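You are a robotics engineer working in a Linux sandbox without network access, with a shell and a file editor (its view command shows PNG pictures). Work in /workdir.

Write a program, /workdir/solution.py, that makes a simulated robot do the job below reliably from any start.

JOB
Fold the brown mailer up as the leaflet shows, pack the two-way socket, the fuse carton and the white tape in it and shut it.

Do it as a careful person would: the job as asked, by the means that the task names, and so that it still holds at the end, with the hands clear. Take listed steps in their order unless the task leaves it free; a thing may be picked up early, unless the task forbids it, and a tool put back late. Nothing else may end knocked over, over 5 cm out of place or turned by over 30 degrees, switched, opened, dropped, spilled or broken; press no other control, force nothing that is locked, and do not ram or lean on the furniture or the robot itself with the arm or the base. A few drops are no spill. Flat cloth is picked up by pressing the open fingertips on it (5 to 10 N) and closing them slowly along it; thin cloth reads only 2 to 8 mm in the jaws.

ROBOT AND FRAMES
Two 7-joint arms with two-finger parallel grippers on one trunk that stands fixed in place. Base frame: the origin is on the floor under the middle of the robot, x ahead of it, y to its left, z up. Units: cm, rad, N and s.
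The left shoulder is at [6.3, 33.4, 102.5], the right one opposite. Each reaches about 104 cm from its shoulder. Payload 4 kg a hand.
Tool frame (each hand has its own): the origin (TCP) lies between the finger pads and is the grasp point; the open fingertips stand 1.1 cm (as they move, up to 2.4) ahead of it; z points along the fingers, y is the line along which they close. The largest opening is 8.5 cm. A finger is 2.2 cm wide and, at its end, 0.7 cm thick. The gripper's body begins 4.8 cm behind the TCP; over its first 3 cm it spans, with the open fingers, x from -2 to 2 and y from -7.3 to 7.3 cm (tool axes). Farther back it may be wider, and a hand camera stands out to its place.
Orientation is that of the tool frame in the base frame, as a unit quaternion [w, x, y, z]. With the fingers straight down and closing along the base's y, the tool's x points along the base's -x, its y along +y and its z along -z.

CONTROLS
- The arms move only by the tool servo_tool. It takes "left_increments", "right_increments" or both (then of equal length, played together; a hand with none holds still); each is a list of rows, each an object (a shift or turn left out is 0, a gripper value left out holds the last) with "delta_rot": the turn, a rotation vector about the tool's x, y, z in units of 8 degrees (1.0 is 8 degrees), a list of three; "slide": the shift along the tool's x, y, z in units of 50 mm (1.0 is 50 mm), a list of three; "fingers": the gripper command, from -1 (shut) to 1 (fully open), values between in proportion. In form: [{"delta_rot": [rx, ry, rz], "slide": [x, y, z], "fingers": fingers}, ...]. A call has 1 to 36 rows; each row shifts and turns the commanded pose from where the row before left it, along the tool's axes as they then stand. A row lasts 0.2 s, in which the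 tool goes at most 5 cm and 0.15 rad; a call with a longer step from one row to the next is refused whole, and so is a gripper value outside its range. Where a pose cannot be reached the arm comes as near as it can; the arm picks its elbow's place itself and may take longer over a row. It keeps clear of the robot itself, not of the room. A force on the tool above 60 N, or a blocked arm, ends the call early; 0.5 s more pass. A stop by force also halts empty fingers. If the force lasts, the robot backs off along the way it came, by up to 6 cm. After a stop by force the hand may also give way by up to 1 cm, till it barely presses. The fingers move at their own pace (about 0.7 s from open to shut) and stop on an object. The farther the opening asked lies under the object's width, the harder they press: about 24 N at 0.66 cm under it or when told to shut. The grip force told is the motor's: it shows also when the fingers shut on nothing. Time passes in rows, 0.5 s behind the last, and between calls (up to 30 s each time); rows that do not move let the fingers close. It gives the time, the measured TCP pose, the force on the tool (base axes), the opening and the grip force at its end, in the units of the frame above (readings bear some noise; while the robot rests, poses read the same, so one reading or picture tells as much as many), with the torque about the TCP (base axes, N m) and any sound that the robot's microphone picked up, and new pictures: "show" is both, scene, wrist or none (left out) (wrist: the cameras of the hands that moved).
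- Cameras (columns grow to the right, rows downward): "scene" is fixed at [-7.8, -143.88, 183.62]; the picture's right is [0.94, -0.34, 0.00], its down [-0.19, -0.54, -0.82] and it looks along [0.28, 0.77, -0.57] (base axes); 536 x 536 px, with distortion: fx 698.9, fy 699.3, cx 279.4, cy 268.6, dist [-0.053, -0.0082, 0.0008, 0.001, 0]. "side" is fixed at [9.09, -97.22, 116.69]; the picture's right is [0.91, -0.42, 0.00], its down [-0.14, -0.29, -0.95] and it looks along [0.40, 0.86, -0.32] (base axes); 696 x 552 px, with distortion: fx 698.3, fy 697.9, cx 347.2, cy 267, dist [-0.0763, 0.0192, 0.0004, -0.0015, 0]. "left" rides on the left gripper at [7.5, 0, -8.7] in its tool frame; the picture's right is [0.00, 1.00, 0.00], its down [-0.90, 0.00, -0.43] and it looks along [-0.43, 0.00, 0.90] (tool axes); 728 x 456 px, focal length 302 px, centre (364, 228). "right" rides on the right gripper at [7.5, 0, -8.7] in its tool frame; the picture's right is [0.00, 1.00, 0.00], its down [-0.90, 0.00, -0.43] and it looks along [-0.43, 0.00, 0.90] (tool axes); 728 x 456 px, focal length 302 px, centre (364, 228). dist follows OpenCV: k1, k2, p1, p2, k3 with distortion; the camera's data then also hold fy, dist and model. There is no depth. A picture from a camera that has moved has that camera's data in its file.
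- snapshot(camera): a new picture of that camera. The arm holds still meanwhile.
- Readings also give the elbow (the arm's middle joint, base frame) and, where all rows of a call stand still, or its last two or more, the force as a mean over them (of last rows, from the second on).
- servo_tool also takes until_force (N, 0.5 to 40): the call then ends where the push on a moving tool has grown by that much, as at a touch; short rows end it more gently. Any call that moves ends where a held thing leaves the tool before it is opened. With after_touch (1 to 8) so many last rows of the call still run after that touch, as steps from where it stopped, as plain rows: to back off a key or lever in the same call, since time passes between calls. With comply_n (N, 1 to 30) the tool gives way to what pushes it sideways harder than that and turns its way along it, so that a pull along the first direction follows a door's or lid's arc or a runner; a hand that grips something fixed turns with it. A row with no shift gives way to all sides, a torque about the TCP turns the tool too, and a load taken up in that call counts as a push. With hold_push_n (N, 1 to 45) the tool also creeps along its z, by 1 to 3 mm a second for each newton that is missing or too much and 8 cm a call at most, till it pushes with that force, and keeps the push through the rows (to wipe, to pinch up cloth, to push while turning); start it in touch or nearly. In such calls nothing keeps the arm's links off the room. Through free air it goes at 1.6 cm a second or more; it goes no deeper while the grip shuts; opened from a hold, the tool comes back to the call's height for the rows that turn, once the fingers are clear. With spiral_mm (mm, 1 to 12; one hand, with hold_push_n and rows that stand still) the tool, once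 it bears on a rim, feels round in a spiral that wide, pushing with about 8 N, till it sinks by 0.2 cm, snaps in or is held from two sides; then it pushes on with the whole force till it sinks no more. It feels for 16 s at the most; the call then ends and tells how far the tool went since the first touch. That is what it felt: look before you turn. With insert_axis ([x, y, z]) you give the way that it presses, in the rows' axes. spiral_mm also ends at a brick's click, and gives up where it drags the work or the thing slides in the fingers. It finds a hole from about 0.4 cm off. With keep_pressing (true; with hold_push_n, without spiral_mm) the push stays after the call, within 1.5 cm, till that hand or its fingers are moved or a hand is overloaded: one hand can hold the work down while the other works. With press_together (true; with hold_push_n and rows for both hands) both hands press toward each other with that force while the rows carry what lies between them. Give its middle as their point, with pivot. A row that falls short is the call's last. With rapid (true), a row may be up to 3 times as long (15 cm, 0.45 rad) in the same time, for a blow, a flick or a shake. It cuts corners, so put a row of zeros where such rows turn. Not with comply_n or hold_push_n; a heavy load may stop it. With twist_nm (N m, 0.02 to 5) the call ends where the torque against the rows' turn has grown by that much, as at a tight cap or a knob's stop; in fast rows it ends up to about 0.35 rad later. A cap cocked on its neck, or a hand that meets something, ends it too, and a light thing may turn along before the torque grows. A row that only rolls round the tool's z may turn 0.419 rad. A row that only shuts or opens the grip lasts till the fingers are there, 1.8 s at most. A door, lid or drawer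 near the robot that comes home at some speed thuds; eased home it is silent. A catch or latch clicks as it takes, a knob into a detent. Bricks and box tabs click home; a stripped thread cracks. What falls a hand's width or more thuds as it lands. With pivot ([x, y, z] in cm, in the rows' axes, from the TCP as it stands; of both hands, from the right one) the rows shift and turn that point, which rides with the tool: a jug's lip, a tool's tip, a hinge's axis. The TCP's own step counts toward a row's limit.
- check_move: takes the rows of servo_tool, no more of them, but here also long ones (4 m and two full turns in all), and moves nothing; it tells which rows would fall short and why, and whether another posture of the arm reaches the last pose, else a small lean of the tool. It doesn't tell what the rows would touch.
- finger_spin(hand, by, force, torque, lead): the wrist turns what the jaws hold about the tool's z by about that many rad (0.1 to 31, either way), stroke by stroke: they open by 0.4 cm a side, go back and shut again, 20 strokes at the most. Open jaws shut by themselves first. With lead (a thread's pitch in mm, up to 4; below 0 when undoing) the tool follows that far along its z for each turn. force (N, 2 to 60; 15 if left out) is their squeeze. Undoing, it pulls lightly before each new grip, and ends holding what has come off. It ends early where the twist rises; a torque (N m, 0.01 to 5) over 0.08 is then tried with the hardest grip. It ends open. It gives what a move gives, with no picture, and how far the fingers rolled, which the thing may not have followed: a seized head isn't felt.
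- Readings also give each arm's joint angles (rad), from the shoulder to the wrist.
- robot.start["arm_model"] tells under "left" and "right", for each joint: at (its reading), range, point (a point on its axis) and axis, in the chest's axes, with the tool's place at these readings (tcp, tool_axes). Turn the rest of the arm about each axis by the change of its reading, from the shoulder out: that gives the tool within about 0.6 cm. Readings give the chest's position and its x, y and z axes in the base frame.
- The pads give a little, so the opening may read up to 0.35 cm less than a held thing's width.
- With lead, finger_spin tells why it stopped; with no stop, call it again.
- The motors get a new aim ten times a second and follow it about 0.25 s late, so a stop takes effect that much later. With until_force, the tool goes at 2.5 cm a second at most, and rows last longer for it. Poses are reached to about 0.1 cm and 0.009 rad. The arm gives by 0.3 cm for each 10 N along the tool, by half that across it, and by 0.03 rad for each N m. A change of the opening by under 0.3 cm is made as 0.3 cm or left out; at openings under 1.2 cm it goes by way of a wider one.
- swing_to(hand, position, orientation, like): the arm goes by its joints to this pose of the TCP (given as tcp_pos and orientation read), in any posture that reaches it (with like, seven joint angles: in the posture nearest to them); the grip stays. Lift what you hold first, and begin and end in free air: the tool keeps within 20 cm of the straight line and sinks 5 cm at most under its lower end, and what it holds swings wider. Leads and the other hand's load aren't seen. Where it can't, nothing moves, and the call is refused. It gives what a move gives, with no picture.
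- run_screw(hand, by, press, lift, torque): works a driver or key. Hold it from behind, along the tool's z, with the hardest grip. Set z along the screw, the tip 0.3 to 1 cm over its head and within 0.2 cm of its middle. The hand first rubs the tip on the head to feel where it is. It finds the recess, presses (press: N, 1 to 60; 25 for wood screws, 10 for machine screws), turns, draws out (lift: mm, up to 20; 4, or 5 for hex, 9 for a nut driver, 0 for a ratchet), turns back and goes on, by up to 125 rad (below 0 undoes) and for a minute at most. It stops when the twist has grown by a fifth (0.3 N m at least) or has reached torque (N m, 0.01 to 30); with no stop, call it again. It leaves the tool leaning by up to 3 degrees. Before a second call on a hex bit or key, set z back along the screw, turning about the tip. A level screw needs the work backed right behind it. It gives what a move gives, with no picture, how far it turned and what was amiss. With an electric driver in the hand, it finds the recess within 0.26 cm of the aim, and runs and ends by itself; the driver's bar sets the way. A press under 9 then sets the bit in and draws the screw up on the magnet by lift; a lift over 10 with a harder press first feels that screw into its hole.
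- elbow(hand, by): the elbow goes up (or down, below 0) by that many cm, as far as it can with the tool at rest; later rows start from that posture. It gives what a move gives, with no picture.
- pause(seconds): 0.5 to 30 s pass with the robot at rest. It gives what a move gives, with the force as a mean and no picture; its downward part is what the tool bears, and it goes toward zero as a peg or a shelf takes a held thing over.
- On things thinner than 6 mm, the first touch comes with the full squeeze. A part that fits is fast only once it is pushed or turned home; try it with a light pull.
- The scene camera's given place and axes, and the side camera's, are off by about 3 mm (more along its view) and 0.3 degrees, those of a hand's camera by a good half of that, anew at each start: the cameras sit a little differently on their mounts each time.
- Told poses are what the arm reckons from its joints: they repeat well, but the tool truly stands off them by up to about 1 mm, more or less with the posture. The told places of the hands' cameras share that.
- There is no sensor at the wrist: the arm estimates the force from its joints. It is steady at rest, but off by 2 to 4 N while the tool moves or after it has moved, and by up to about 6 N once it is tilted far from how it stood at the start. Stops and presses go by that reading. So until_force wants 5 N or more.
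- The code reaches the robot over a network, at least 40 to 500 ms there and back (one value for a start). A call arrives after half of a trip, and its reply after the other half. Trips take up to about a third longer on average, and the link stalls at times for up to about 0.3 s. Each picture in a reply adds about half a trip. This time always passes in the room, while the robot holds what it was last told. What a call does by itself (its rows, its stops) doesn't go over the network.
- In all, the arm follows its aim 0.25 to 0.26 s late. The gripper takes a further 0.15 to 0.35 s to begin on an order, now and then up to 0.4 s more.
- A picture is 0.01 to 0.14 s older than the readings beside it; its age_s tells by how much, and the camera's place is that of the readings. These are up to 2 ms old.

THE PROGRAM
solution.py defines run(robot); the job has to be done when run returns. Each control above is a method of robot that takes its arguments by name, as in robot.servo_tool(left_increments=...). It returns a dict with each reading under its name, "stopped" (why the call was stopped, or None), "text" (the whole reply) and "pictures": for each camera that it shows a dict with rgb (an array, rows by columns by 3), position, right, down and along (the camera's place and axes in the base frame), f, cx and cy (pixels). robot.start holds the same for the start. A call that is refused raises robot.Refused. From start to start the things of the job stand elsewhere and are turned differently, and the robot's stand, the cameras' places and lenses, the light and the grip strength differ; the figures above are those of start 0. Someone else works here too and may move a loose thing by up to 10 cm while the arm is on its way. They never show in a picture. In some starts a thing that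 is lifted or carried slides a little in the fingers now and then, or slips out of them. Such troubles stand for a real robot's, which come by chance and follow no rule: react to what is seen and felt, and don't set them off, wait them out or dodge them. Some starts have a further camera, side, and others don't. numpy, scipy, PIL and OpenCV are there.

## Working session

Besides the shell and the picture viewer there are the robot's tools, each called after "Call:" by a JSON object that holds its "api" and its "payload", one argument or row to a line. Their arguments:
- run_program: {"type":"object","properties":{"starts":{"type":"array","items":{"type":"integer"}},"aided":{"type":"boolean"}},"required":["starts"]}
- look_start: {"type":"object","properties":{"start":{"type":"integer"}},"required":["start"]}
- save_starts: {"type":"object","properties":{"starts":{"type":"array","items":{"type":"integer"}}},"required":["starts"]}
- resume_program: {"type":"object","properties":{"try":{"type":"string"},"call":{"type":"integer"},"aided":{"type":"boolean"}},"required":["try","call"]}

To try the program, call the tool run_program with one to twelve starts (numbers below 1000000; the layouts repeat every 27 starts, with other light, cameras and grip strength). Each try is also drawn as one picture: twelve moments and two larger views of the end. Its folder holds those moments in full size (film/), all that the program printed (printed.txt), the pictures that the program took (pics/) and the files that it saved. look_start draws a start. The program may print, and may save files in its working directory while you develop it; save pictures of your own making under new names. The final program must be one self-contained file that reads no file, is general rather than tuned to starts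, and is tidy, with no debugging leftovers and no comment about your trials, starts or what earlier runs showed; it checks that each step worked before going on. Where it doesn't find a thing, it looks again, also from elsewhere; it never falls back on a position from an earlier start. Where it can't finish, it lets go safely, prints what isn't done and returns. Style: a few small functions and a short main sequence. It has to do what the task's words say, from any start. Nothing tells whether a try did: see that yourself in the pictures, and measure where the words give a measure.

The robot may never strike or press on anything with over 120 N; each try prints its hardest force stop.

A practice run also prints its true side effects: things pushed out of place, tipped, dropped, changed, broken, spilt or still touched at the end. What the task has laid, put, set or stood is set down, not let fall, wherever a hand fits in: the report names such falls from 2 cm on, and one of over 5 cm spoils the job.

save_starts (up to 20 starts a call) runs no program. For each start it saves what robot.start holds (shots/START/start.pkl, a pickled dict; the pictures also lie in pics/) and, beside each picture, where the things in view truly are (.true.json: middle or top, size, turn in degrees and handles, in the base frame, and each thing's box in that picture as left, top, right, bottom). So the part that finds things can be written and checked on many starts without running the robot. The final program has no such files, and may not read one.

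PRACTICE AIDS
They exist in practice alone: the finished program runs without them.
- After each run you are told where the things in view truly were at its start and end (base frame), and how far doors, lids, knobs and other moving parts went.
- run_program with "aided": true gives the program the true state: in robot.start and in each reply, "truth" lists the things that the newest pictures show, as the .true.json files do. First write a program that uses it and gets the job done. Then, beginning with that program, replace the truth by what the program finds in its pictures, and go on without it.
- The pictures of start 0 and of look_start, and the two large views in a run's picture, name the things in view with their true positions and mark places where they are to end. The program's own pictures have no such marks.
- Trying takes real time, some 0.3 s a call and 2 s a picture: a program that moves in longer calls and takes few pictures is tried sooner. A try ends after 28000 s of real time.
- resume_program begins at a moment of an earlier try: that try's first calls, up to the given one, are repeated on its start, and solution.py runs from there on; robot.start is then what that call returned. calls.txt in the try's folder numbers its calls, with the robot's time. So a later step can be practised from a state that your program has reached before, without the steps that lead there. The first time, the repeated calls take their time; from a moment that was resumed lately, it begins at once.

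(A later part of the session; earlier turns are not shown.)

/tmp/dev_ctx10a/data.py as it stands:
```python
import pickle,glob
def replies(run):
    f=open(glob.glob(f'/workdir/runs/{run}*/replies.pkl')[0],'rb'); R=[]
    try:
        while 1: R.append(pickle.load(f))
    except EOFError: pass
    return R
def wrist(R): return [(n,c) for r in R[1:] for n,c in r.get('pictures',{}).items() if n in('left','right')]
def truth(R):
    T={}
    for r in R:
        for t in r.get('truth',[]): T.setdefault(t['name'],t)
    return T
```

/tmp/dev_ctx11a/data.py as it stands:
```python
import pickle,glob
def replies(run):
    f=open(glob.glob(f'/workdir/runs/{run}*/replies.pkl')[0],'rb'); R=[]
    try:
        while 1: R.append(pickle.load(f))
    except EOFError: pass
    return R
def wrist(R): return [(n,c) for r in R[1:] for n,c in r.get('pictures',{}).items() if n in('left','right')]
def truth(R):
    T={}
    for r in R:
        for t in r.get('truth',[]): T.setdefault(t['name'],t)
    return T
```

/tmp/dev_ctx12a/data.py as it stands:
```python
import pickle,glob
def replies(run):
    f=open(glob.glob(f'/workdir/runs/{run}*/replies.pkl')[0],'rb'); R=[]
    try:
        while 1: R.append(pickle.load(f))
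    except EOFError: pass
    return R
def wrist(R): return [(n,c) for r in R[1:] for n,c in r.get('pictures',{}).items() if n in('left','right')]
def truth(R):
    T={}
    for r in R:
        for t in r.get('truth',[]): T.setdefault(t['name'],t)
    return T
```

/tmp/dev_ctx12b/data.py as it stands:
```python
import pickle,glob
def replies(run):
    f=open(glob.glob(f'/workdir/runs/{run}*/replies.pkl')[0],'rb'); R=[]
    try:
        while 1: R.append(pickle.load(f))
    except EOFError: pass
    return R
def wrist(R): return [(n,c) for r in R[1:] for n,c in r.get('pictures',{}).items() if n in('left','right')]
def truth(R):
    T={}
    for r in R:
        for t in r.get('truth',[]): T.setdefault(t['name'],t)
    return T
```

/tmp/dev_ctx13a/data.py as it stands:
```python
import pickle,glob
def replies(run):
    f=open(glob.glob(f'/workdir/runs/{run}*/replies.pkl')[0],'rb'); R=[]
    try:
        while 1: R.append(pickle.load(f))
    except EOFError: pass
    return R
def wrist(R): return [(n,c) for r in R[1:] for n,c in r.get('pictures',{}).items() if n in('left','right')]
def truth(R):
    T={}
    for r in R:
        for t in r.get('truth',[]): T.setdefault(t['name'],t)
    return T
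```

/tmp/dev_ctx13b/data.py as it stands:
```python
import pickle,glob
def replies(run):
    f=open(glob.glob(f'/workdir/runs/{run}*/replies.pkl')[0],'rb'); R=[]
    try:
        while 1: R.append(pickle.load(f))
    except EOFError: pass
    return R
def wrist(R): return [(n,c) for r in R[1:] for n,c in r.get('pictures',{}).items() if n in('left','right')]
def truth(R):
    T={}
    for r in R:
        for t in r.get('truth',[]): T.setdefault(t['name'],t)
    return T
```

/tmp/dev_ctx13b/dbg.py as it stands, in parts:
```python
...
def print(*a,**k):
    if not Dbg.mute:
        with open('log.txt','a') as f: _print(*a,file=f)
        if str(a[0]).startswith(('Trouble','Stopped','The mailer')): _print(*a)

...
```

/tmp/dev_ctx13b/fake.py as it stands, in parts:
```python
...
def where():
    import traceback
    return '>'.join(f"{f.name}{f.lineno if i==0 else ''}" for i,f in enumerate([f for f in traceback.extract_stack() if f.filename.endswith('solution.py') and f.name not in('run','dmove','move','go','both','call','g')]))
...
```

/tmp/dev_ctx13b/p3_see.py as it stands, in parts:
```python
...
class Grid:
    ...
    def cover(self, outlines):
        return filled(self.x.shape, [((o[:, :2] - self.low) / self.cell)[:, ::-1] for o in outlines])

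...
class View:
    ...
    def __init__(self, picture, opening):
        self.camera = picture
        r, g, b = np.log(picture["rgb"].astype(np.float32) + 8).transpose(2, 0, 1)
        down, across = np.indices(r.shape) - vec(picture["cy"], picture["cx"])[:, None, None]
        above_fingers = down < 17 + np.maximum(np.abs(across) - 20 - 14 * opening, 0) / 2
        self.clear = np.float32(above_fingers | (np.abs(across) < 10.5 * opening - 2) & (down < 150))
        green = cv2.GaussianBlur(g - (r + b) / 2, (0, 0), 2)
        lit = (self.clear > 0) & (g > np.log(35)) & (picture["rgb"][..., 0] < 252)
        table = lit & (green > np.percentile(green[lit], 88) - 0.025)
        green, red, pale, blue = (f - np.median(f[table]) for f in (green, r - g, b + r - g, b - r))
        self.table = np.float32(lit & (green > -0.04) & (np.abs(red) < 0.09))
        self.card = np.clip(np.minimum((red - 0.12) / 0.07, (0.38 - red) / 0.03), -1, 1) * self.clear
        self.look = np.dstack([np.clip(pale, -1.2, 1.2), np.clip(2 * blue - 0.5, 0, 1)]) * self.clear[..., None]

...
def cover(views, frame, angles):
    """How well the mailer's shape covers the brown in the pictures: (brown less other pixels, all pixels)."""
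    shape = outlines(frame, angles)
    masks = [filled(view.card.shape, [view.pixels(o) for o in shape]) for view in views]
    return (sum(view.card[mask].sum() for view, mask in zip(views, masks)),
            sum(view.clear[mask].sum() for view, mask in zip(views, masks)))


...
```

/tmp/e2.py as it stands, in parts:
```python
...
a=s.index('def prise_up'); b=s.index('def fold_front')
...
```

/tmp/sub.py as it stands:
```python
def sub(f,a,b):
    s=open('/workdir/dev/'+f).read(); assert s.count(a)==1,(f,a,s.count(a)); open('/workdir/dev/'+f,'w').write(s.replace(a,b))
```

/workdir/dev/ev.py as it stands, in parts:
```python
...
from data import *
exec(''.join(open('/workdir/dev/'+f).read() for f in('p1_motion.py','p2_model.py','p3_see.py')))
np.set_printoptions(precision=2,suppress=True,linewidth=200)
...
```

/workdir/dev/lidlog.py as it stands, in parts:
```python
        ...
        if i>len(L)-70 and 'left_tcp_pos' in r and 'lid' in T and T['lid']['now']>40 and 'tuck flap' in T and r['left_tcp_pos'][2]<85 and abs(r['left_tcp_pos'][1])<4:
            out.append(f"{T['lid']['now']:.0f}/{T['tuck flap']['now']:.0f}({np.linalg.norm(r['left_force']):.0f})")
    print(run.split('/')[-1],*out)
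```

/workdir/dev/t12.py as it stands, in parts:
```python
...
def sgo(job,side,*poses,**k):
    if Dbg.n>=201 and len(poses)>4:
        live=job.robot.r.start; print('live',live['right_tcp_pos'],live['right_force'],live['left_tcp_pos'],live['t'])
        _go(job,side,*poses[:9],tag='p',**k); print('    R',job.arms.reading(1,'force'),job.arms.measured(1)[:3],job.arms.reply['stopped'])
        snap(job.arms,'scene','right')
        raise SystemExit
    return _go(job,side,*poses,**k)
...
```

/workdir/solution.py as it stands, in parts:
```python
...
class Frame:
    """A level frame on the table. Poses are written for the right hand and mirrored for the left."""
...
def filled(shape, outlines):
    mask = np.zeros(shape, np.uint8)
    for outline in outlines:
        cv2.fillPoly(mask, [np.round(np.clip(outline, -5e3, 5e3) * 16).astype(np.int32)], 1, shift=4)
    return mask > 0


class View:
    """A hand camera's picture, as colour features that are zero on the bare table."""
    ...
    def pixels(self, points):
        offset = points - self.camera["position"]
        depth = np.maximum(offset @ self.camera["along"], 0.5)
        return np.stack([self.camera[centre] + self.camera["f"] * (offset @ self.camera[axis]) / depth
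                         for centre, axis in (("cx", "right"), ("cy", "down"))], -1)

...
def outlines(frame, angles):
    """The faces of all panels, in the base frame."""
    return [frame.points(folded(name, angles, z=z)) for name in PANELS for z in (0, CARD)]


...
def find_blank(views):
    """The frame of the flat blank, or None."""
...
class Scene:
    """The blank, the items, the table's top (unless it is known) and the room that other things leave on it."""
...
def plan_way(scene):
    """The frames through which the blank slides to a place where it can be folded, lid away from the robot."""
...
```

View /tmp/a.png

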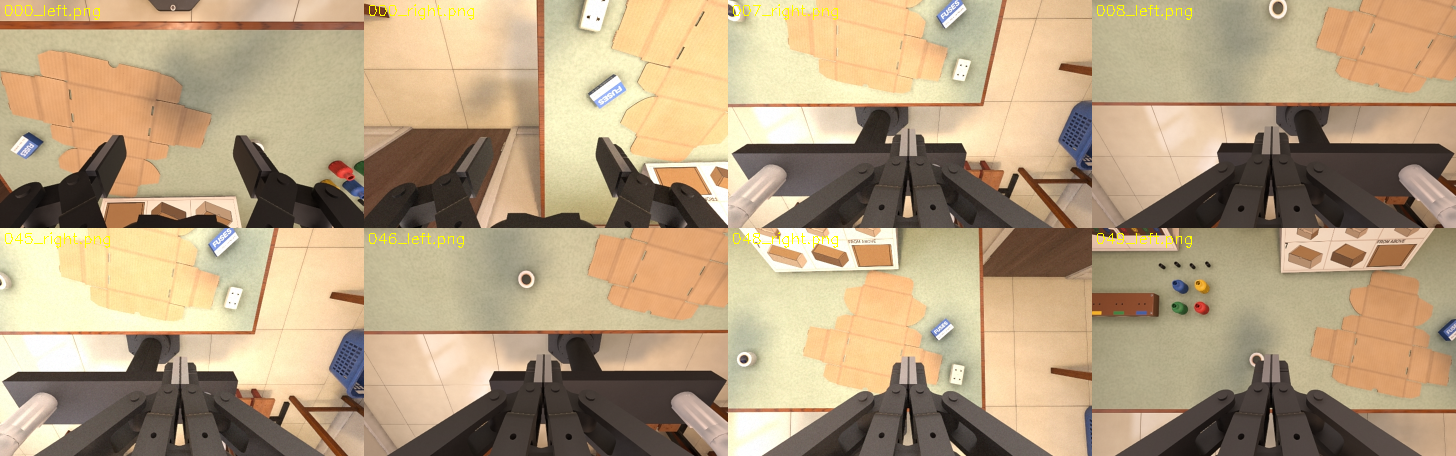

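```bash
cd /workdir; cat runs/093_start193/pics/045_right.json; cat > dev/x193.py <<'E'
import sys,glob,json,cv2,numpy as np,importlib.util
def load(p):
    sp=importlib.util.spec_from_file_location('S',p); S=importlib.util.module_from_spec(sp); sp.loader.exec_module(S); return S
def pic(f):
    j=json.load(open(f[:-4]+'.json')); j=j.get('camera_data',j)
    d={k:(np.array(v) if isinstance(v,list) else v) for k,v in j.items()}
    d['rgb']=cv2.imread(f)[...,::-1].copy(); return d
def files(run):
    return [f for f in sorted(glob.glob(f'/workdir/runs/{run}/pics/*.png'),key=lambda f:int(f.split('/')[-1].split('_')[0])) if ('left' in f or 'right' in f) and '/000' not in f]
E
python3 - <<'E'
exec(open('/workdir/dev/x193.py').read())
S=load('/workdir/solution.py')
fs=files('093_start193'); fs=[f for f in fs if '030' not in f]
true=S.Frame(53.9,-11.9,72,-102)
rows=[]
for i in range(0,len(fs),4):
    V=[S.View(pic(f),0) for f in fs[i:i+4]]
    print([f.split('/')[-1] for f in fs[i:i+4]],S.find_blank(V) is not None)
    for v,f in zip(V,fs[i:i+4]):
        m=S.filled(v.card.shape,[v.pixels(o) for o in S.outlines(true,{})])&(v.clear>0)
        rgb=v.camera['rgb'][m]
        print('   ',f.split('/')[-1],m.sum(),'card %.2f'%v.card[m].mean(),'rgb',np.median(rgb,0),'clipR %.2f'%(rgb[:,0]>=252).mean(),'table',np.median(v.camera['rgb'][v.table>0],0))
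    if i==8:
        rows=[np.hstack([v.camera['rgb'][...,::-1],cv2.cvtColor(np.uint8((v.card+1)*127),8),cv2.cvtColor(np.uint8(v.table*255),8)])[:300] for v in (V[0],V[2])]
cv2.imwrite('/tmp/a.png',cv2.resize(np.vstack(rows),None,fx=.7,fy=.7,interpolation=cv2.INTER_AREA))
E
```

```text
{"position": [55.49, -24.03, 121.09], "right": [-0.001, -1.0, -0.0002], "down": [-0.9027, 0.0007, 0.4303], "along": [-0.4303, 0.0006, -0.9027], "f": 302.5, "cx": 364.0, "cy": 228.0, "age_s": 0.103}['007_right.png', '008_left.png', '010_right.png', '011_left.png'] False
    007_right.png 43880 card 0.43 rgb [255. 212. 150.] clipR 0.82 table [227. 222. 181.]
    008_left.png 41781 card 0.98 rgb [223. 164. 114.] clipR 0.00 table [192. 182. 147.]
    010_right.png 31708 card -0.49 rgb [255. 228. 161.] clipR 0.84 table [232. 225. 183.]
    011_left.png 42944 card 0.97 rgb [239. 175. 121.] clipR 0.00 table [193. 182. 147.]
['018_right.png', '019_left.png', '021_right.png', '022_left.png'] True
    018_right.png 43907 card 0.65 rgb [254. 208. 147.] clipR 0.67 table [217. 214. 177.]
    019_left.png 43982 card 0.97 rgb [218. 159. 110.] clipR 0.00 table [190. 180. 146.]
    021_right.png 30316 card 0.50 rgb [254. 207. 146.] clipR 0.68 table [232. 226. 182.]
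    022_left.png 40466 card 0.97 rgb [214. 156. 109.] clipR 0.00 table [183. 173. 139.]
['045_right.png', '046_left.png', '048_right.png', '049_left.png'] False
    045_right.png 44045 card -0.40 rgb [255. 230. 162.] clipR 0.85 table [225. 221. 180.]
    046_left.png 41543 card 0.98 rgb [231. 169. 117.] clipR 0.00 table [199. 188. 152.]
    048_right.png 32139 card 0.60 rgb [254. 207. 145.] clipR 0.80 table [225. 219. 177.]
    049_left.png 43757 card 0.97 rgb [214. 156. 108.] clipR 0.00 table [173. 163. 132.]
['056_right.png', '057_left.png', '059_right.png', '060_left.png'] False
    056_right.png 43731 card -0.50 rgb [255. 239. 168.] clipR 0.81 table [239. 235. 194.]
    057_left.png 43744 card 0.97 rgb [227. 166. 115.] clipR 0.00 table [198. 188. 152.]
    059_right.png 30827 card -0.37 rgb [254. 227. 160.] clipR 0.77 table [237. 229. 186.]
    060_left.png 40890 card 0.97 rgb [242. 177. 124.] clipR 0.31 table [206. 195. 157.]
['066_right.png', '068_left.png', '070_right.png', '071_left.png'] False
    066_right.png 43793 card -0.16 rgb [255. 221. 156.] clipR 0.85 table [234. 225. 182.]
    068_left.png 33088 card 0.98 rgb [222. 162. 112.] clipR 0.00 table [188. 177. 144.]
    070_right.png 34478 card -0.53 rgb [255. 227. 159.] clipR 0.86 table [234. 224. 178.]
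    071_left.png 41850 card 0.98 rgb [232. 170. 118.] clipR 0.00 table [185. 175. 141.]
```

View /tmp/a.png

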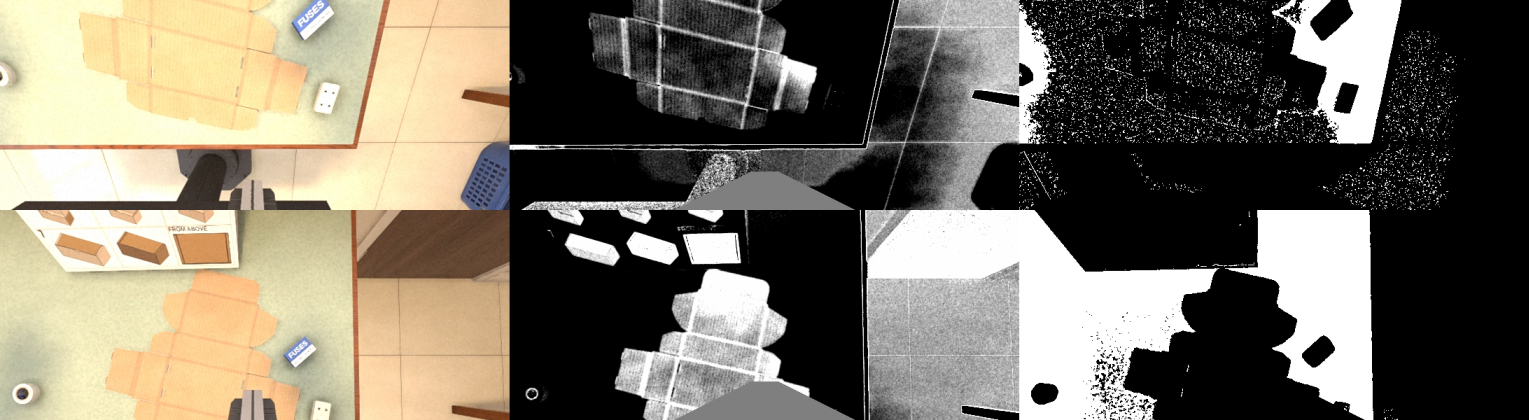

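```bash
cd /workdir; cat > /tmp/st.py <<'E'
exec(open('/workdir/dev/x193.py').read())
import os,pickle
S=load('/workdir/solution.py')
seen={}
for d in sorted(glob.glob('/workdir/runs/*_start*'),reverse=True):
    n=int(d.split('start')[-1]); run=d.split('/')[-1]
    if n in seen or int(run[:3])<60: continue
    fs=files(run)
    if len(fs)>=4 and int(fs[0].split('/')[-1][:3])<12: seen[n]=run
pickle.dump(seen,open('/tmp/seen.pkl','wb'))
out=[]
for n,run in seen.items():
    r={}
    for f in files(run)[:4]:
        v=S.View(pic(f),0); rgb=v.camera['rgb']; h='l' if 'left' in f else 'r'
        t=np.median(rgb[v.table>0],0); r[h]=max(r.get(h,(0,)),(t[1],t[0],t[2]))
    out.append((max(r['l'][0],r['r'][0]),n,r['l'],r['r']))
out.sort(reverse=True); print(len(out))
for o in out[:14]: print(o[1],np.int32(o[2]),np.int32(o[3]))
print(np.percentile([[o[2][0],o[3][0]] for o in out],[0,5,25,50,75,90,95,100]))
print([(o[1],int(min(o[2][0],o[3][0]))) for o in sorted(out,key=lambda o:min(o[2][0],o[3][0]))[:6]])
E
python3 /tmp/st.py; ls shots | wc -l; cat dev/lookreg.py | head -30
```

```text
117
1080 [164 158 143] [225 217 196]
193 [182 193 147] [225 232 183]
40 [225 213 189] [170 170 138]
126 [181 166 153] [216 217 177]
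100 [174 165 147] [215 214 178]
11 [215 211 175] [169 169 139]
119 [213 203 177] [205 201 167]
1088 [212 204 179] [187 188 151]
2 [162 156 140] [209 204 177]
197 [163 153 144] [204 198 172]
122 [200 186 176] [187 176 163]
1098 [186 186 159] [198 197 167]
24 [173 165 156] [198 194 176]
174 [164 164 136] [197 195 164]
[116.  135.  150.  164.  177.  192.  198.7 225. ]
[(101, 116), (137, 123), (133, 123), (102, 123), (184, 126), (120, 129)]
27
"""regression of the fold check: real looks must pass, the look of the step before must not"""
import sys; sys.path.insert(0,'/workdir')
import pickle,numpy as np,cv2,glob,re,os,time
cv2.setNumThreads(1)
import solution as S
from solution import *
FOLDS=[s for s in STEPS if s[1] is fold]
def short(n): return n if isinstance(n,str) else 'rl'[n[1]<0]+''.join(w[0] for w in n[0].split())
def collect():
    if os.path.exists('/tmp/looks11c.pkl'): return pickle.load(open('/tmp/looks11c.pkl','rb'))
    out=[]
    for run in sorted(glob.glob('/workdir/runs/079_*')):
        f=open(run+'/replies.pkl','rb'); L=[]
        while True:
            try: L.append(pickle.load(f))
            except EOFError: break
        row=[]
        for m in re.finditer(r'#(\d+) LOOK (\w+) (.*?) \d\.\d\d fit .*? box +e\((.*?)\)',open(run+'/log.txt').read()):
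            n=int(m[1]); M=None; A={}
            if not all(L[i].get('pictures') for i in (n-4,n-3)): continue
            for r in L[:n+1]:
                for t in r.get('truth',[]):
                    if t['name']=='brown mailer': M=(*t['centre'][:2],72,t['yaw'])
                    if 'now' in t: A[t['name'][13:]]=t['now']
            row.append(({w.split(':')[0] for w in m[3].split()},[c for i in (n-7,n-6,n-4,n-3) for c in (L[i].get('pictures') or {}).values()],M,A))
        out.append((run.split('/')[-1],row))
    pickle.dump(out,open('/tmp/looks11c.pkl','wb')); return out
class J:
    walled=Job.walled; angle=Job.angle
def check(P,M,angles,wanted,rng):
```

```bash
cd /workdir; python3 - <<'E'
exec(open('/tmp/sub.py').read())
sub('p3_see.py','''        lit = (self.clear > 0) & (g > np.log(35)) & (picture["rgb"][..., 0] < 252)
        table = lit & (green > np.percentile(green[lit], 88) - 0.025)
        green, red, pale, blue = (f - np.median(f[table]) for f in (green, r - g, b + r - g, b - r))
''','''        overexposed = picture["rgb"][..., 0] >= 252
        lit = (self.clear > 0) & (g > np.log(35)) & ~overexposed
        table = lit & (green > np.percentile(green[lit], 88) - 0.025)
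        green, red, yellow, pale, blue = (f - np.median(f[table]) for f in (green, r - g, g - b, b + r - g, b - r))
        # Where the red channel has run full, the card is known by being yellower than the table.
        red = np.where(picture["rgb"][..., 0] > 245, np.maximum(red, 1.8 * yellow), red)
''')
sub('p3_see.py','''        overexposed = picture["rgb"][..., 0] >= 252
        lit = (self.clear > 0) & (g > np.log(35)) & ~overexposed
''','''        lit = (self.clear > 0) & (g > np.log(35)) & (picture["rgb"][..., 0] < 252)
''')
E
dev/final; cp solution.py /tmp/sol_new.py
cat > /tmp/t193.py <<'E'
exec(open('/workdir/dev/x193.py').read())
import pickle
N=load('/tmp/sol_new.py'); O=load('/tmp/solution_092.py')
def res(S,P):
    V=[S.View(p,0) for p in P]
    try:
        sc=S.Scene(V,None); c=S.cover(V,sc.blank,{}); t=f'{c[0]/c[1]:.2f} ({sc.blank.origin[0]:.1f},{sc.blank.origin[1]:.1f},{sc.blank.yaw:.0f}) edge {sc.near_edge:.0f} top {(sc.inside>0).sum()*.16:.0f} oth {(sc.room==0).sum()*.16:.0f}'
        try: w=S.plan_way(sc); return t+f' x{w[-1].origin[0]:.0f}'
        except S.Failed as e: return t+' NOWAY'
    except S.Failed as e: return str(e)
if __name__=='__main__':
    fs=[f for f in files('093_start193') if '030' not in f]
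    for i in range(0,len(fs),4):
        P=[pic(f) for f in fs[i:i+4]]; print(i,res(O,P),'|',res(N,P))
    seen=pickle.load(open('/tmp/seen.pkl','rb'))
    for n in (1080,40,126,100,11,119,1088):
        P=[pic(f) for f in files(seen[n])[:4]]; print(n,res(O,P),'|',res(N,P))
E
python3 /tmp/t193.py
```

```text
0 the flat mailer is not in sight | 0.96 (53.9,-11.8,-102) edge 36 top 6798 oth 649 x44
4 0.80 (53.9,-11.7,-102) edge 36 top 6793 oth 606 x44 | 0.97 (53.9,-11.7,-102) edge 36 top 6793 oth 606 x44
8 the flat mailer is not in sight | 0.97 (53.8,-11.8,-102) edge 36 top 6794 oth 583 x44
12 the flat mailer is not in sight | 0.96 (53.9,-11.7,-102) edge 36 top 6770 oth 599 x44
16 the flat mailer is not in sight | 0.95 (53.9,-11.8,-102) edge 36 top 6796 oth 740 NOWAY
1080 0.94 (30.9,-16.1,-93) edge 22 top 8113 oth 1225 x37 | 0.94 (30.9,-16.1,-93) edge 22 top 8113 oth 1225 x37
40 0.95 (53.2,-6.4,-88) edge 36 top 6222 oth 405 x44 | 0.96 (53.2,-6.4,-88) edge 36 top 6222 oth 405 x44
126 0.96 (39.0,3.6,-111) edge 22 top 7728 oth 1148 x39 | 0.96 (39.0,3.6,-111) edge 22 top 7728 oth 1148 x39
100 0.95 (56.5,16.4,139) edge 32 top 6048 oth 366 x45 | 0.95 (56.5,16.4,139) edge 32 top 6048 oth 366 x45
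11 0.94 (43.4,2.4,-123) edge 31 top 6414 oth 438 x45 | 0.94 (43.4,2.4,-123) edge 31 top 6414 oth 438 x45
119 0.95 (43.4,2.1,-123) edge 32 top 6383 oth 452 x45 | 0.95 (43.4,2.1,-123) edge 32 top 6383 oth 452 x45
1088 0.97 (59.0,-12.1,-42) edge 36 top 6500 oth 518 x44 | 0.97 (59.0,-12.1,-42) edge 36 top 6500 oth 518 x44
```

```bash
cd /workdir; cat > /tmp/t2.py <<'E'
exec(open('/tmp/t193.py').read().split("if __name__")[0])
cv2.setNumThreads(1)
seen=pickle.load(open('/tmp/seen.pkl','rb')); part=int(sys.argv[1])
def bright(p,level):
    v=N.View(p,0); t=np.median(p['rgb'][v.table>0],0)
    g=level/t[1]*np.array([1.04*t[1]/t[0],1,1])
    return {**p,'rgb':np.uint8(np.clip(p['rgb']*g,0,255))}
def sc(S,P):
    try: s=S.Scene([S.View(p,0) for p in P],None)
    except S.Failed as e: return str(e)[4:10]+'?',None
    try: return f'x{S.plan_way(s)[-1].origin[0]:.0f}',s
    except S.Failed: return 'NOWAY',s
for n in [n for n in range(171,198)][part::2]:
    fs=files(seen[n])[:4]; P=[pic(f) for f in fs]; r0,s0=sc(N,P); o=[n,r0]
    for hands in(('right',),('left',),('left','right')):
        Q=[bright(p,230) if any(h in f.split('/')[-1] for h in hands) else p for p,f in zip(P,fs)]
        r,s=sc(N,Q)
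        if s and s0:
            e=max(np.linalg.norm(s.items[k].origin-s0.items[k].origin) for k in s.items); e=max(e,np.linalg.norm(s.blank.origin-s0.blank.origin))
            r+=f'(e{e:.1f} t{((s.inside>0)&~(s0.inside>0)).sum()*.16:.0f})'
        o.append(r)
    print(*o,flush=True)
E
(python3 /tmp/t2.py 0 > /tmp/o0 & python3 /tmp/t2.py 1 > /tmp/o1; wait); sort /tmp/o0 /tmp/o1
```

```text
171 x45 x40(e0.7 t0) x45(e0.0 t0) NOWAY(e0.0 t0)
172 x42 x42(e0.0 t0) x42(e0.4 t0) NOWAY(e0.0 t0)
173 x45 x45(e0.0 t0) x45(e0.4 t0) NOWAY(e0.4 t0)
174 x44 x44(e0.0 t158) flat m? flat m?
175 x44 x44(e0.0 t0) x44(e0.1 t0) NOWAY(e0.1 t0)
176 x44 x44(e0.0 t0) x44(e0.3 t0) NOWAY(e0.1 t0)
177 x43 x43(e0.7 t0) x43(e0.0 t0) NOWAY(e0.1 t0)
178 x44 x44(e0.0 t0) x44(e0.4 t0) x44(e0.0 t0)
179 x44 x44(e0.0 t0) x44(e0.5 t0) NOWAY(e0.0 t0)
180 x39 x39(e0.5 t0) x39(e0.0 t0) x39(e0.5 t0)
181 x45 x45(e0.1 t0) x45(e0.6 t0) NOWAY(e0.1 t0)
182 x44 x44(e0.1 t0) x44(e0.0 t0) NOWAY(e0.1 t0)
183 x45 x45(e0.0 t0) x45(e0.0 t0) x39(e0.2 t0)
184 x45 x45(e0.1 t0) x45(e0.0 t0) NOWAY(e0.1 t0)
185 x42 x42(e0.2 t0) x42(e0.0 t0) flat m?
186 x45 x45(e0.0 t0) x45(e0.0 t0) NOWAY(e0.0 t0)
187 x41 x41(e0.1 t0) x41(e0.0 t0) NOWAY(e0.1 t0)
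188 x44 x44(e0.1 t6) x44(e0.1 t0) NOWAY(e0.1 t6)
189 x37 x38(e0.9 t0) x37(e0.4 t0) NOWAY(e0.0 t0)
190 x45 x45(e0.2 t0) x45(e0.0 t0) x45(e0.1 t0)
191 x41 x41(e0.1 t0) x41(e0.6 t1) NOWAY(e0.0 t1)
192 x37 x38(e0.0 t0) x37(e0.1 t0) NOWAY(e0.1 t0)
193 x44 x44(e0.0 t0) NOWAY(e0.0 t0) NOWAY(e0.0 t0)
194 x44 x44(e0.4 t0) x44(e0.1 t0) NOWAY(e0.0 t0)
195 x43 x43(e0.5 t0) x43(e0.1 t0) x38(e0.0 t0)
196 x45 x45(e0.0 t0) x45(e0.3 t0) NOWAY(e0.0 t0)
197 x44 x44(e0.1 t0) x44(e0.0 t0) NOWAY(e0.1 t0)
```

```bash
cd /workdir; dev/all
```

```text
(no output)
```

Call:
{"api": "run_program", "payload": {
  "starts": [192,193],
  "aided": true
}}

```text
start 192: the program ran to its end; ended at 1734 s after 600 calls; force stops 0; side effects: none; picture: runs/094_start192/film.png
truly, at the start (base frame, cm): brown mailer middle [35.0, 2.4, 72.1], turned -129.0 degrees; two-way socket middle [58.2, -20.3, 73.0], turned 62.0 degrees; brown mailer inside top [35.3, 2.2, 72.3], turned -129.0 degrees; fuse carton middle [49.1, -17.7, 73.2], turned 134.0 degrees; white tape middle [54.9, 27.8, 72.9], turned -141.0 degrees; brown mailer left inner wall middle [47.5, 17.9, 72.2], turned to -0.0 degrees (shut 90.0, open 0.0); brown mailer left wall top middle [45.4, 15.3, 72.2], turned to -0.0 degrees (shut 90.0, open 0.0); brown mailer right lid wing middle [41.6, -17.1, 72.1], turned to 0.0 degrees (shut 90.0, open 0.0); brown mailer tuck flap middle [55.0, -13.8, 72.1], turned to 0.0 degrees (shut 90.0, open 0.0); brown mailer left outer wall middle [43.2, 12.5, 72.2], turned to -0.0 degrees (shut 90.0, open 0.0); brown mailer left front ear middle [35.8, 17.2, 72.2], turned to -0.0 degrees (shut 90.0, open 0.0); brown mailer left back ear middle [49.3, 6.3, 72.2], turned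 to 0.0 degrees (shut 90.0, open 0.0); brown mailer lid middle [48.5, -8.5, 72.1], turned to -0.0 degrees (shut 90.0, open 0.0); brown mailer right back ear middle [34.2, -12.3, 72.1], turned to 0.0 degrees (shut 90.0, open 0.0); brown mailer left lid wing middle [55.5, 0.0, 72.1], turned to 0.0 degrees (shut 90.0, open 0.0); brown mailer back wall middle [41.8, -3.1, 72.1], turned to -0.0 degrees (shut 90.0, open 0.0)
truly, at the end (base frame, cm): brown mailer middle [53.0, -0.2, 72.1], turned -90.0 degrees; two-way socket middle [53.3, -6.1, 73.3], turned -1.0 degrees; brown mailer inside top [53.4, -0.2, 72.3], turned -90.0 degrees; fuse carton middle [53.3, 5.3, 73.2], turned -178.0 degrees; white tape middle [53.2, -0.3, 73.2], turned 36.0 degrees
truly, parts that move: brown mailer left inner wall turns from 90 (shut) to 0 (open) degrees: -0 at the start, -0 to 135.2 on the way, 88.2 at the end; brown mailer left wall top turns from 90 (shut) to 0 (open) degrees: -0 at the start, -0 to 94.1 on the way, 91.1 at the end; brown mailer right lid wing turns from 90 (shut) to 0 (open) degrees: 0 at the start, 0 to 158.8 on the way, 89.6 at the end; brown mailer tuck flap turns from 90 (shut) to 0 (open) degrees: 0 at the start, -0.7 to 120.6 on the way, 90.4 at the end; brown mailer left outer wall turns from 90 (shut) to 0 (open) degrees: -0 at the start, -0 to 90.5 on the way, 89.6 at the end; brown mailer left front ear turns from 90 (shut) to 0 (open) degrees: -0 at the start, -34.5 to 146.2 on the way, 89.5 at the end; brown mailer left back ear turns from 90 (shut) to 0 (open) degrees: 0 at the start, -45.5 to 145 on the way, 89.5 at the end; brown mailer lid turns from 90 (shut) to 0 (open) degrees: -0 at the start, -31.4 to 89.3 on the way, 89.3 at the end
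Trouble: a fold is not as it should be
The mailer is folded, packed and shut.

start 193: the program ran to its end; ended at 1442 s after 553 calls; force stops 0; side effects: none; picture: runs/094_start193/film.png
truly, at the start (base frame, cm): brown mailer middle [53.9, -11.9, 72.1], turned -102.0 degrees; two-way socket middle [47.8, -39.9, 73.0], turned 170.0 degrees; brown mailer inside top [54.3, -12.0, 72.3], turned -102.0 degrees; fuse carton middle [62.6, -35.1, 72.9], turned -49.0 degrees; white tape middle [63.3, 23.0, 72.9], turned 0.0 degrees; brown mailer left front ear middle [48.0, 1.7, 72.1], turned to -0.0 degrees (shut 90.0, open 0.0); brown mailer left outer wall middle [56.7, 0.8, 72.1], turned to -0.0 degrees (shut 90.0, open 0.0); brown mailer left wall top middle [57.4, 4.2, 72.1], turned to 0.0 degrees (shut 90.0, open 0.0); brown mailer left inner wall middle [58.2, 7.6, 72.1], turned to 0.0 degrees (shut 90.0, open 0.0); brown mailer front wall middle [45.3, -10.0, 72.1], turned to 0.0 degrees (shut 90.0, open 0.0); brown mailer right inner wall middle [49.7, -31.3, 72.1], turned to 0.0 degrees (shut 90.0, open 0.0); brown mailer left back ear middle [64.9, -2.0, 72.1], turned to 0.0 degrees (shut 90.0, open 0.0); brown mailer right wall top middle [50.4, -28.0, 72.1], turned to 0.0 degrees (shut 90.0, open 0.0); brown mailer right back ear middle [59.8, -25.5, 72.1], turned to 0.0 degrees (shut 90.0, open 0.0); brown mailer right lid wing middle [68.6, -26.4, 72.1], turned to 0.0 degrees (shut 90.0, open 0.0); brown mailer back wall middle [62.5, -13.8, 72.1], turned to -0.0 degrees (shut 90.0, open 0.0)
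truly, at the end (base frame, cm): brown mailer middle [52.8, -0.4, 72.1], turned -90.0 degrees; two-way socket middle [52.7, -6.2, 73.3], turned 180.0 degrees; brown mailer inside top [53.2, -0.4, 72.3], turned -90.0 degrees; fuse carton middle [53.0, 5.4, 73.2], turned 0.0 degrees; white tape middle [53.2, -0.4, 73.2], turned 180.0 degrees
truly, parts that move: brown mailer left front ear turns from 90 (shut) to 0 (open) degrees: -0 at the start, -45.6 to 149.5 on the way, 89.5 at the end; brown mailer left outer wall turns from 90 (shut) to 0 (open) degrees: -0 at the start, -0 to 90.5 on the way, 89.6 at the end; brown mailer left wall top turns from 90 (shut) to 0 (open) degrees: 0 at the start, 0 to 91.2 on the way, 88.1 at the end; brown mailer left inner wall turns from 90 (shut) to 0 (open) degrees: 0 at the start, 0 to 138.4 on the way, 91.3 at the end; brown mailer front wall turns from 90 (shut) to 0 (open) degrees: 0 at the start, 0 to 151.3 on the way, 89.2 at the end; brown mailer right inner wall turns from 90 (shut) to 0 (open) degrees: 0 at the start, 0 to 140.7 on the way, 87.2 at the end; brown mailer left back ear turns from 90 (shut) to 0 (open) degrees: 0 at the start, -44.2 to 142.1 on the way, 89.5 at the end; brown mailer right wall top turns from 90 (shut) to 0 (open) degrees: 0 at the start, -0.6 to 94.1 on the way, 92.1 at the end
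Trouble: an item slipped out of the fingers
The mailer is folded, packed and shut.
```

```bash
cd /workdir; for n in 192 193; do grep -E "LOOK|Trouble|tabs|look_for|in hand" runs/094_start$n/log.txt | sed 's/ box  e.*M(/ M(/' | cut -c1-150; echo; done
```

```text
#126 LOOK BAD lid:1 front:1 rfe:9 lfe:3 0.95 fit  e(-0.04,-0.01,0.0) M(0.0,0.0) y0 
Trouble: a fold is not as it should be
#154 LOOK ok lid:1 front:90 rfe:-15 lfe:-18 0.95 fit  e(-0.05,-0.01,0.0) M(0.2,0.5) y2 fw=88 lfe=-17 rfe=-17
#198 LOOK ok lid:0 back:91 lw:14 rbe:-21 lbe:-26 0.90 fit  e(-0.04,0.20,0.0) M(0.2,-0.3) y0 lbe=-23 lfe=-17 lwing=15 rbe=-23 rfe=-17
#224 LOOK ok lid:-10 front:81 rfe:88 rbe:88 0.91 fit  e(0.06,0.15,0.0) M(0.2,0.0) y0 lfe=-16 lwing=15 rbe=88 rfe=89
#250 LOOK ok lid:-9 front:81 lfe:88 lbe:88 0.90 fit  e(-0.04,0.15,0.0) M(0.2,-0.1) y0 lfe=87 lwing=15 rbe=88 rfe=89
#275 LOOK ok lid:-14 front:89 lw:-4 0.92 fit  e(-0.04,0.25,0.0) M(0.2,0.0) y0 lfe=87 lwing=-3 rbe=88 rfe=89
tabs 5.7 2 [-2.7  5.5 17.9] M(-0.2,-0.0) y0 tilt1 bw=88 fw=89 lbe=86 lid=-16 rbe=90 rfe=90 riw=100 row=90 rwt=80
#326 LOOK ok lid:-15 ro:91 rt:90 ri:90 0.91 fit  e(-0.10,0.03,0.2) M(-0.2,-0.0) y0 lbe=86 lfe=87 lwing=-3 rfe=90 riw=86 row=90 rwt=93
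tabs 5.7 2 [-3.8 -2.3 24. ] M(0.5,0.1) y-0 tilt1 bw=89 fw=89 lbe=90 lfe=90 liw=98 lwing=-3 low=90 lwt=82 lid=-15 rwt=93
#368 LOOK ok lid:-13 lo:89 lt:90 li:90 0.88 fit  e(-0.08,-0.03,0.2) M(0.3,0.1) y-0 lbe=90 lfe=90 liw=86 lwing=-3 low=90 lwt=93 rfe=90 riw=87 row=90 rw
#390 LOOK ok lid:-14 0.86 fit  e(-0.10,-0.03,0.2) M(0.5,16.4) y-2 lbe=90 lfe=90 liw=88 lwing=-3 low=90 lwt=92 rfe=90 riw=87 row=90 rwt=93
in hand two-way socket -0.30 [ 0.16 -0.   -0.54]
#411 look_for two-way socket [5.5  0.25] 178 e(0.05,0.07,-1.0)
#422 LOOK ok lid:-14 0.84 fit  e(-0.10,0.07,-0.4) M(-0.1,0.0) y0 lbe=90 lfe=90 liw=88 lwing=-3 low=90 lwt=92 rfe=90 riw=87 row=90 rwt=93
in hand fuse carton 0.40 [ 0.06 -0.09 -0.19]
#451 look_for fuse carton [-5.4  0.5] 182 e(0.10,-0.03,0.0)
#462 LOOK ok lid:-14 0.79 fit  e(-0.10,0.17,0.0) M(-0.1,0.0) y0 lbe=90 lfe=90 liw=88 lwing=-3 low=90 lwt=92 rfe=90 riw=87 row=90 rwt=93
in hand white tape 0.00 [ 0.2  -0.03 -0.19]
#480 look_for white tape [0.   0.25] -10 e(0.05,0.07,0.0)
#491 LOOK ok lid:-14 0.77 fit  e(-0.05,0.07,0.0) M(-0.1,0.0) y0 lbe=90 lfe=90 liw=88 lwing=-3 low=90 lwt=92 rfe=90 riw=87 row=90 rwt=93
#515 LOOK ok lid:2 tuck:59 0.67 fit  e(-0.10,0.17,0.8) M(-0.1,0.1) y0 lbe=90 lfe=90 liw=88 lwing=-3 low=90 lwt=92 rfe=90 riw=87 row=90 rwt=92
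#539 LOOK ok lid:1 rw:88 0.69 fit  e(-0.10,0.17,0.8) M(-0.0,0.1) y0 lbe=90 lfe=90 liw=88 lwing=-3 low=90 lwt=91 rfe=90 riw=87 rwing=90 row=90 rwt=92
#563 LOOK ok lid:1 lw:82 0.71 fit  e(0.00,0.07,0.0) M(-0.0,0.0) y0 lfe=90 liw=88 lwing=94 low=90 lwt=91 rbe=90 rfe=90 riw=87 rwing=90 row=90 rwt=92
#597 LOOK ok lid:85 tuck:90 0.90 fit  e(-0.10,0.27,1.2) M(-0.0,0.0) y0 lbe=90 lfe=90 liw=88 lwing=94 low=90 lwt=91 rfe=90 riw=87 rwing=90 row=90 rwt=9

#82 LOOK ok lid:-1 front:91 rfe:-22 lfe:-24 0.94 fit  e(-0.14,0.09,1.0) M(0.0,0.0) y0 fw=90 lfe=-24 rfe=-24
#127 LOOK ok lid:2 back:89 lw:14 rbe:-22 lbe:-21 0.95 fit  e(-0.24,0.07,1.0) M(0.3,-0.2) y-1 lbe=-22 lfe=-23 lwing=14 rbe=-22 rfe=-23
#153 LOOK ok lid:-9 front:78 rfe:88 rbe:88 0.96 fit  e(-0.04,0.17,1.0) M(0.2,0.2) y-1 lfe=-23 lwing=14 rbe=86 rfe=91
#179 LOOK ok lid:-8 front:78 lfe:88 lbe:88 0.95 fit  e(-0.04,0.17,1.0) M(0.2,0.0) y-1 lfe=89 lwing=14 rbe=86 rfe=91
#204 LOOK ok lid:-17 front:91 lw:-3 0.96 fit  e(-0.14,0.07,1.2) M(0.1,0.0) y-1 lfe=88 lwing=-3 rbe=86 rfe=91
tabs 5.7 2 [-1.7  1.4 19.6] M(-0.2,0.1) y-0 bw=88 fw=90 lbe=83 lid=-16 rbe=90 rfe=90 riw=100 row=90 rwt=80
#245 LOOK ok lid:-16 ro:90 rt:90 ri:90 0.97 fit  e(0.16,0.14,1.2) M(-0.1,0.0) y1 lbe=83 lfe=88 lwing=-3 rfe=90 riw=86 row=90 rwt=93
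tabs 5.7 2 [-3.7 -4.7 19.3] M(0.3,0.2) y-0 tilt1 bw=89 fw=90 lbe=90 lfe=90 liw=100 lwing=-3 low=90 lwt=80 lid=-16 rwt=93
#286 LOOK ok lid:-13 lo:91 lt:90 li:90 0.95 fit  e(0.03,0.08,1.0) M(0.4,0.2) y-0 lfe=90 liw=89 lwing=-3 low=90 lwt=90 rbe=90 rfe=90 riw=86 row=90 rwt=
#308 LOOK ok lid:-14 0.93 fit  e(-0.05,0.03,0.8) M(0.4,8.5) y-3 lfe=90 liw=91 lwing=-3 low=90 lwt=89 rbe=90 rfe=90 riw=87 row=90 rwt=93
in hand two-way socket 0.10 [-0.04  0.03 -0.55]
Trouble: an item slipped out of the fingers
#323 look_for two-way socket [ 6.75 -9.  ] 178 e(0.10,-0.17,0.0)
#334 LOOK ok lid:-13 0.93 fit  e(0.20,0.08,0.4) M(-0.0,0.0) y0 lfe=90 liw=91 lwing=-3 low=90 lwt=89 rbe=90 rfe=90 riw=87 row=90 rwt=93
#343 look_for two-way socket [ 6.75 -8.9 ] 178 e(0.20,-0.17,0.0)
#354 LOOK ok lid:-14 0.93 fit  e(0.10,0.13,0.6) M(-0.0,0.0) y0 lfe=90 liw=91 lwing=-3 low=90 lwt=89 rbe=90 rfe=90 riw=87 row=90 rwt=93
in hand two-way socket 0.30 [ 0.21  0.06 -0.58]
#374 look_for two-way socket [ 5.65 -0.  ] 178 e(0.10,-0.27,-1.0)
#385 LOOK ok lid:-14 0.88 fit  e(0.10,0.13,0.8) M(-0.0,0.0) y0 lbe=90 lfe=90 liw=91 lwing=-3 low=90 lwt=89 rfe=90 riw=87 row=90 rwt=93
in hand fuse carton 0.40 [ 0.12  0.   -0.34]
#405 look_for fuse carton [-5.1   0.35] 2 e(0.15,-0.32,1.0)
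#416 LOOK ok lid:-13 0.80 fit  e(0.30,0.13,0.6) M(-0.0,0.0) y0 lbe=90 lfe=90 liw=91 lwing=-3 low=90 lwt=89 rfe=90 riw=87 row=90 rwt=93
in hand white tape 0.00 [-0.1   0.01 -0.11]
#434 look_for white tape [0.15 0.1 ] -10 e(-0.30,-0.17,0.0)
#445 LOOK ok lid:-13 0.78 fit  e(0.20,0.13,0.4) M(-0.0,0.0) y0 lfe=90 liw=91 lwing=-3 low=90 lwt=89 rbe=90 rfe=90 riw=87 row=90 rwt=93
#469 LOOK ok lid:4 tuck:58 0.70 fit  e(-0.15,0.18,0.8) M(-0.0,0.1) y0 lbe=90 lfe=90 liw=91 lwing=-3 low=90 lwt=89 rfe=90 riw=87 row=90 rwt=93
#493 LOOK ok lid:2 rw:94 0.73 fit  e(-0.10,0.23,1.0) M(0.1,0.1) y0 lfe=90 liw=91 lwing=-3 low=90 lwt=88 rbe=90 rfe=90 riw=87 rwing=94 row=90 rwt=92
#517 LOOK ok lid:1 lw:110 0.76 fit  e(-0.10,0.13,1.2) M(0.1,-0.1) y0 lfe=90 liw=91 lwing=93 low=90 lwt=88 rbe=90 rfe=90 riw=87 rwing=94 row=90 rwt=92
#550 LOOK ok lid:90 tuck:90 0.89 fit  e(-0.10,0.18,1.2) M(0.1,-0.2) y0 lfe=90 liw=91 lwing=93 low=90 lwt=88 rbe=90 rfe=90 riw=87 rwing=94 row=90 rwt=9
```

```bash
cd /workdir; sed -n '1,/#154 LOOK/p' runs/094_start192/log.txt | tail -12 | cut -c1-170; grep -h "^prise " runs/08[0-4]_*/log.txt runs/094*/log.txt | awk '{print $2}' | sort | uniq -c; grep -H "LOOK" runs/07[6-9]_*/log.txt runs/08[0-4]_*/log.txt runs/094*/log.txt | python3 -c "
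import sys,re,numpy as np
L=[(float(re.search(r' (\d\.\d\d) fit',l)[1]),l.split('/')[1],re.search(r'LOOK (.*?) \d\.\d\d fit',l)[1]) for l in sys.stdin if re.search(r' (\d\.\d\d) fit',l)]
L.sort(); print(len(L)); [print(x) for x in L[:8]]
U=[x for x in L if re.search('front|back|ro:',x[2])]; [print(x) for x in U[:5]]"; python3 - <<'E'
import sys; sys.path.insert(0,'/workdir/dev')
from data import *
import numpy as np
R=replies('094_start192'); T={}
for i in range(98,120):
    r=R[i]
    for t in r.get('truth',[]): T[t['name'].replace('brown mailer ','')]=t
    if 'right_tcp_pos' in r: print(i,np.round(r['right_tcp_pos'],2),np.round(r['right_force']),np.round(r['left_force']),T['front wall']['now'],T['brown mailer']['centre'],r['stopped'] or '')
E
```

```text
#56 find_spot -1 [55. 37.]
#63 pick left white tape True w=4.63
#78 read_scene (34.6,2.7,-129) e(-0.40,0.25,-0.2) edge 21 two-(57.9,-22.9,242) fuse(71.3,27.5,134) whit(54.9,37.4,-10)
#86 slide_blank (34.6,2.7,-129)(36.7,-0.0,-90)(36.7,-0.0,-90)
#98 read_scene (36.1,0.2,-91) e(-0.40,0.20,0.2) edge 21 two-(57.9,-22.9,242) fuse(71.3,27.4,134) whit(55.0,37.4,-10)
prise 0 0.68 10.494787847995985
prised -0.09 M(0.0,0.0) y0 
#126 LOOK BAD lid:1 front:1 rfe:9 lfe:3 0.95 fit  e(-0.04,-0.01,0.0) box  e(0.06,0.19,-0.8) M(0.0,0.0) y0 
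Trouble: a fold is not as it should be
prise 0 0.86 13.1
prised -0.20 M(0.1,0.4) y1 fw=7
#154 LOOK ok lid:1 front:90 rfe:-15 lfe:-18 0.95 fit  e(-0.05,-0.01,0.0) box  e(-0.05,0.19,-2.0) M(0.2,0.5) y2 fw=88 lfe=-17 rfe=-17
      1 -0.08
      1 -0.10
      1 -0.14
      1 -0.17
      1 -0.22
      2 -0.23
      1 -0.25
      1 -0.29
      1 -0.30
      3 -0.31
      1 -0.32
      1 -0.33
      1 -0.35
      1 -0.41
      1 -0.43
     60 0
      9 0.25
      2 0.5
453
(0.56, '084_start1092', 'ok lid:3 tuck:55')
(0.57, '084_start1092', 'ok lid:2 rw:92')
(0.6, '084_start1092', 'BAD lid:1 lw:57')
(0.6, '084_start1092', 'ok lid:1 lw:72')
(0.63, '084_start1092', 'ok lid:0 tuck:63')
(0.64, '084_start1093', 'ok lid:-118 ro:74 rt:90 ri:90')
(0.65, '084_start1092', 'ok lid:0 rw:88')
(0.67, '084_start1092', 'ok lid:-13')
(0.64, '084_start1093', 'ok lid:-118 ro:74 rt:90 ri:90')
(0.75, '084_start1093', 'ok lid:-128 ro:97 rt:130 ri:90')
(0.87, '084_start1092', 'ok lid:4 back:89 lw:14 rbe:-21 lbe:-20')
(0.9, '084_start1092', 'ok lid:-13 ro:106 rt:90 ri:90')
(0.9, '094_start192', 'ok lid:-9 front:81 lfe:88 lbe:88')Traceback (most recent call last):
  File "<stdin>", line 8, in <module>
KeyError: 'front wall'
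```

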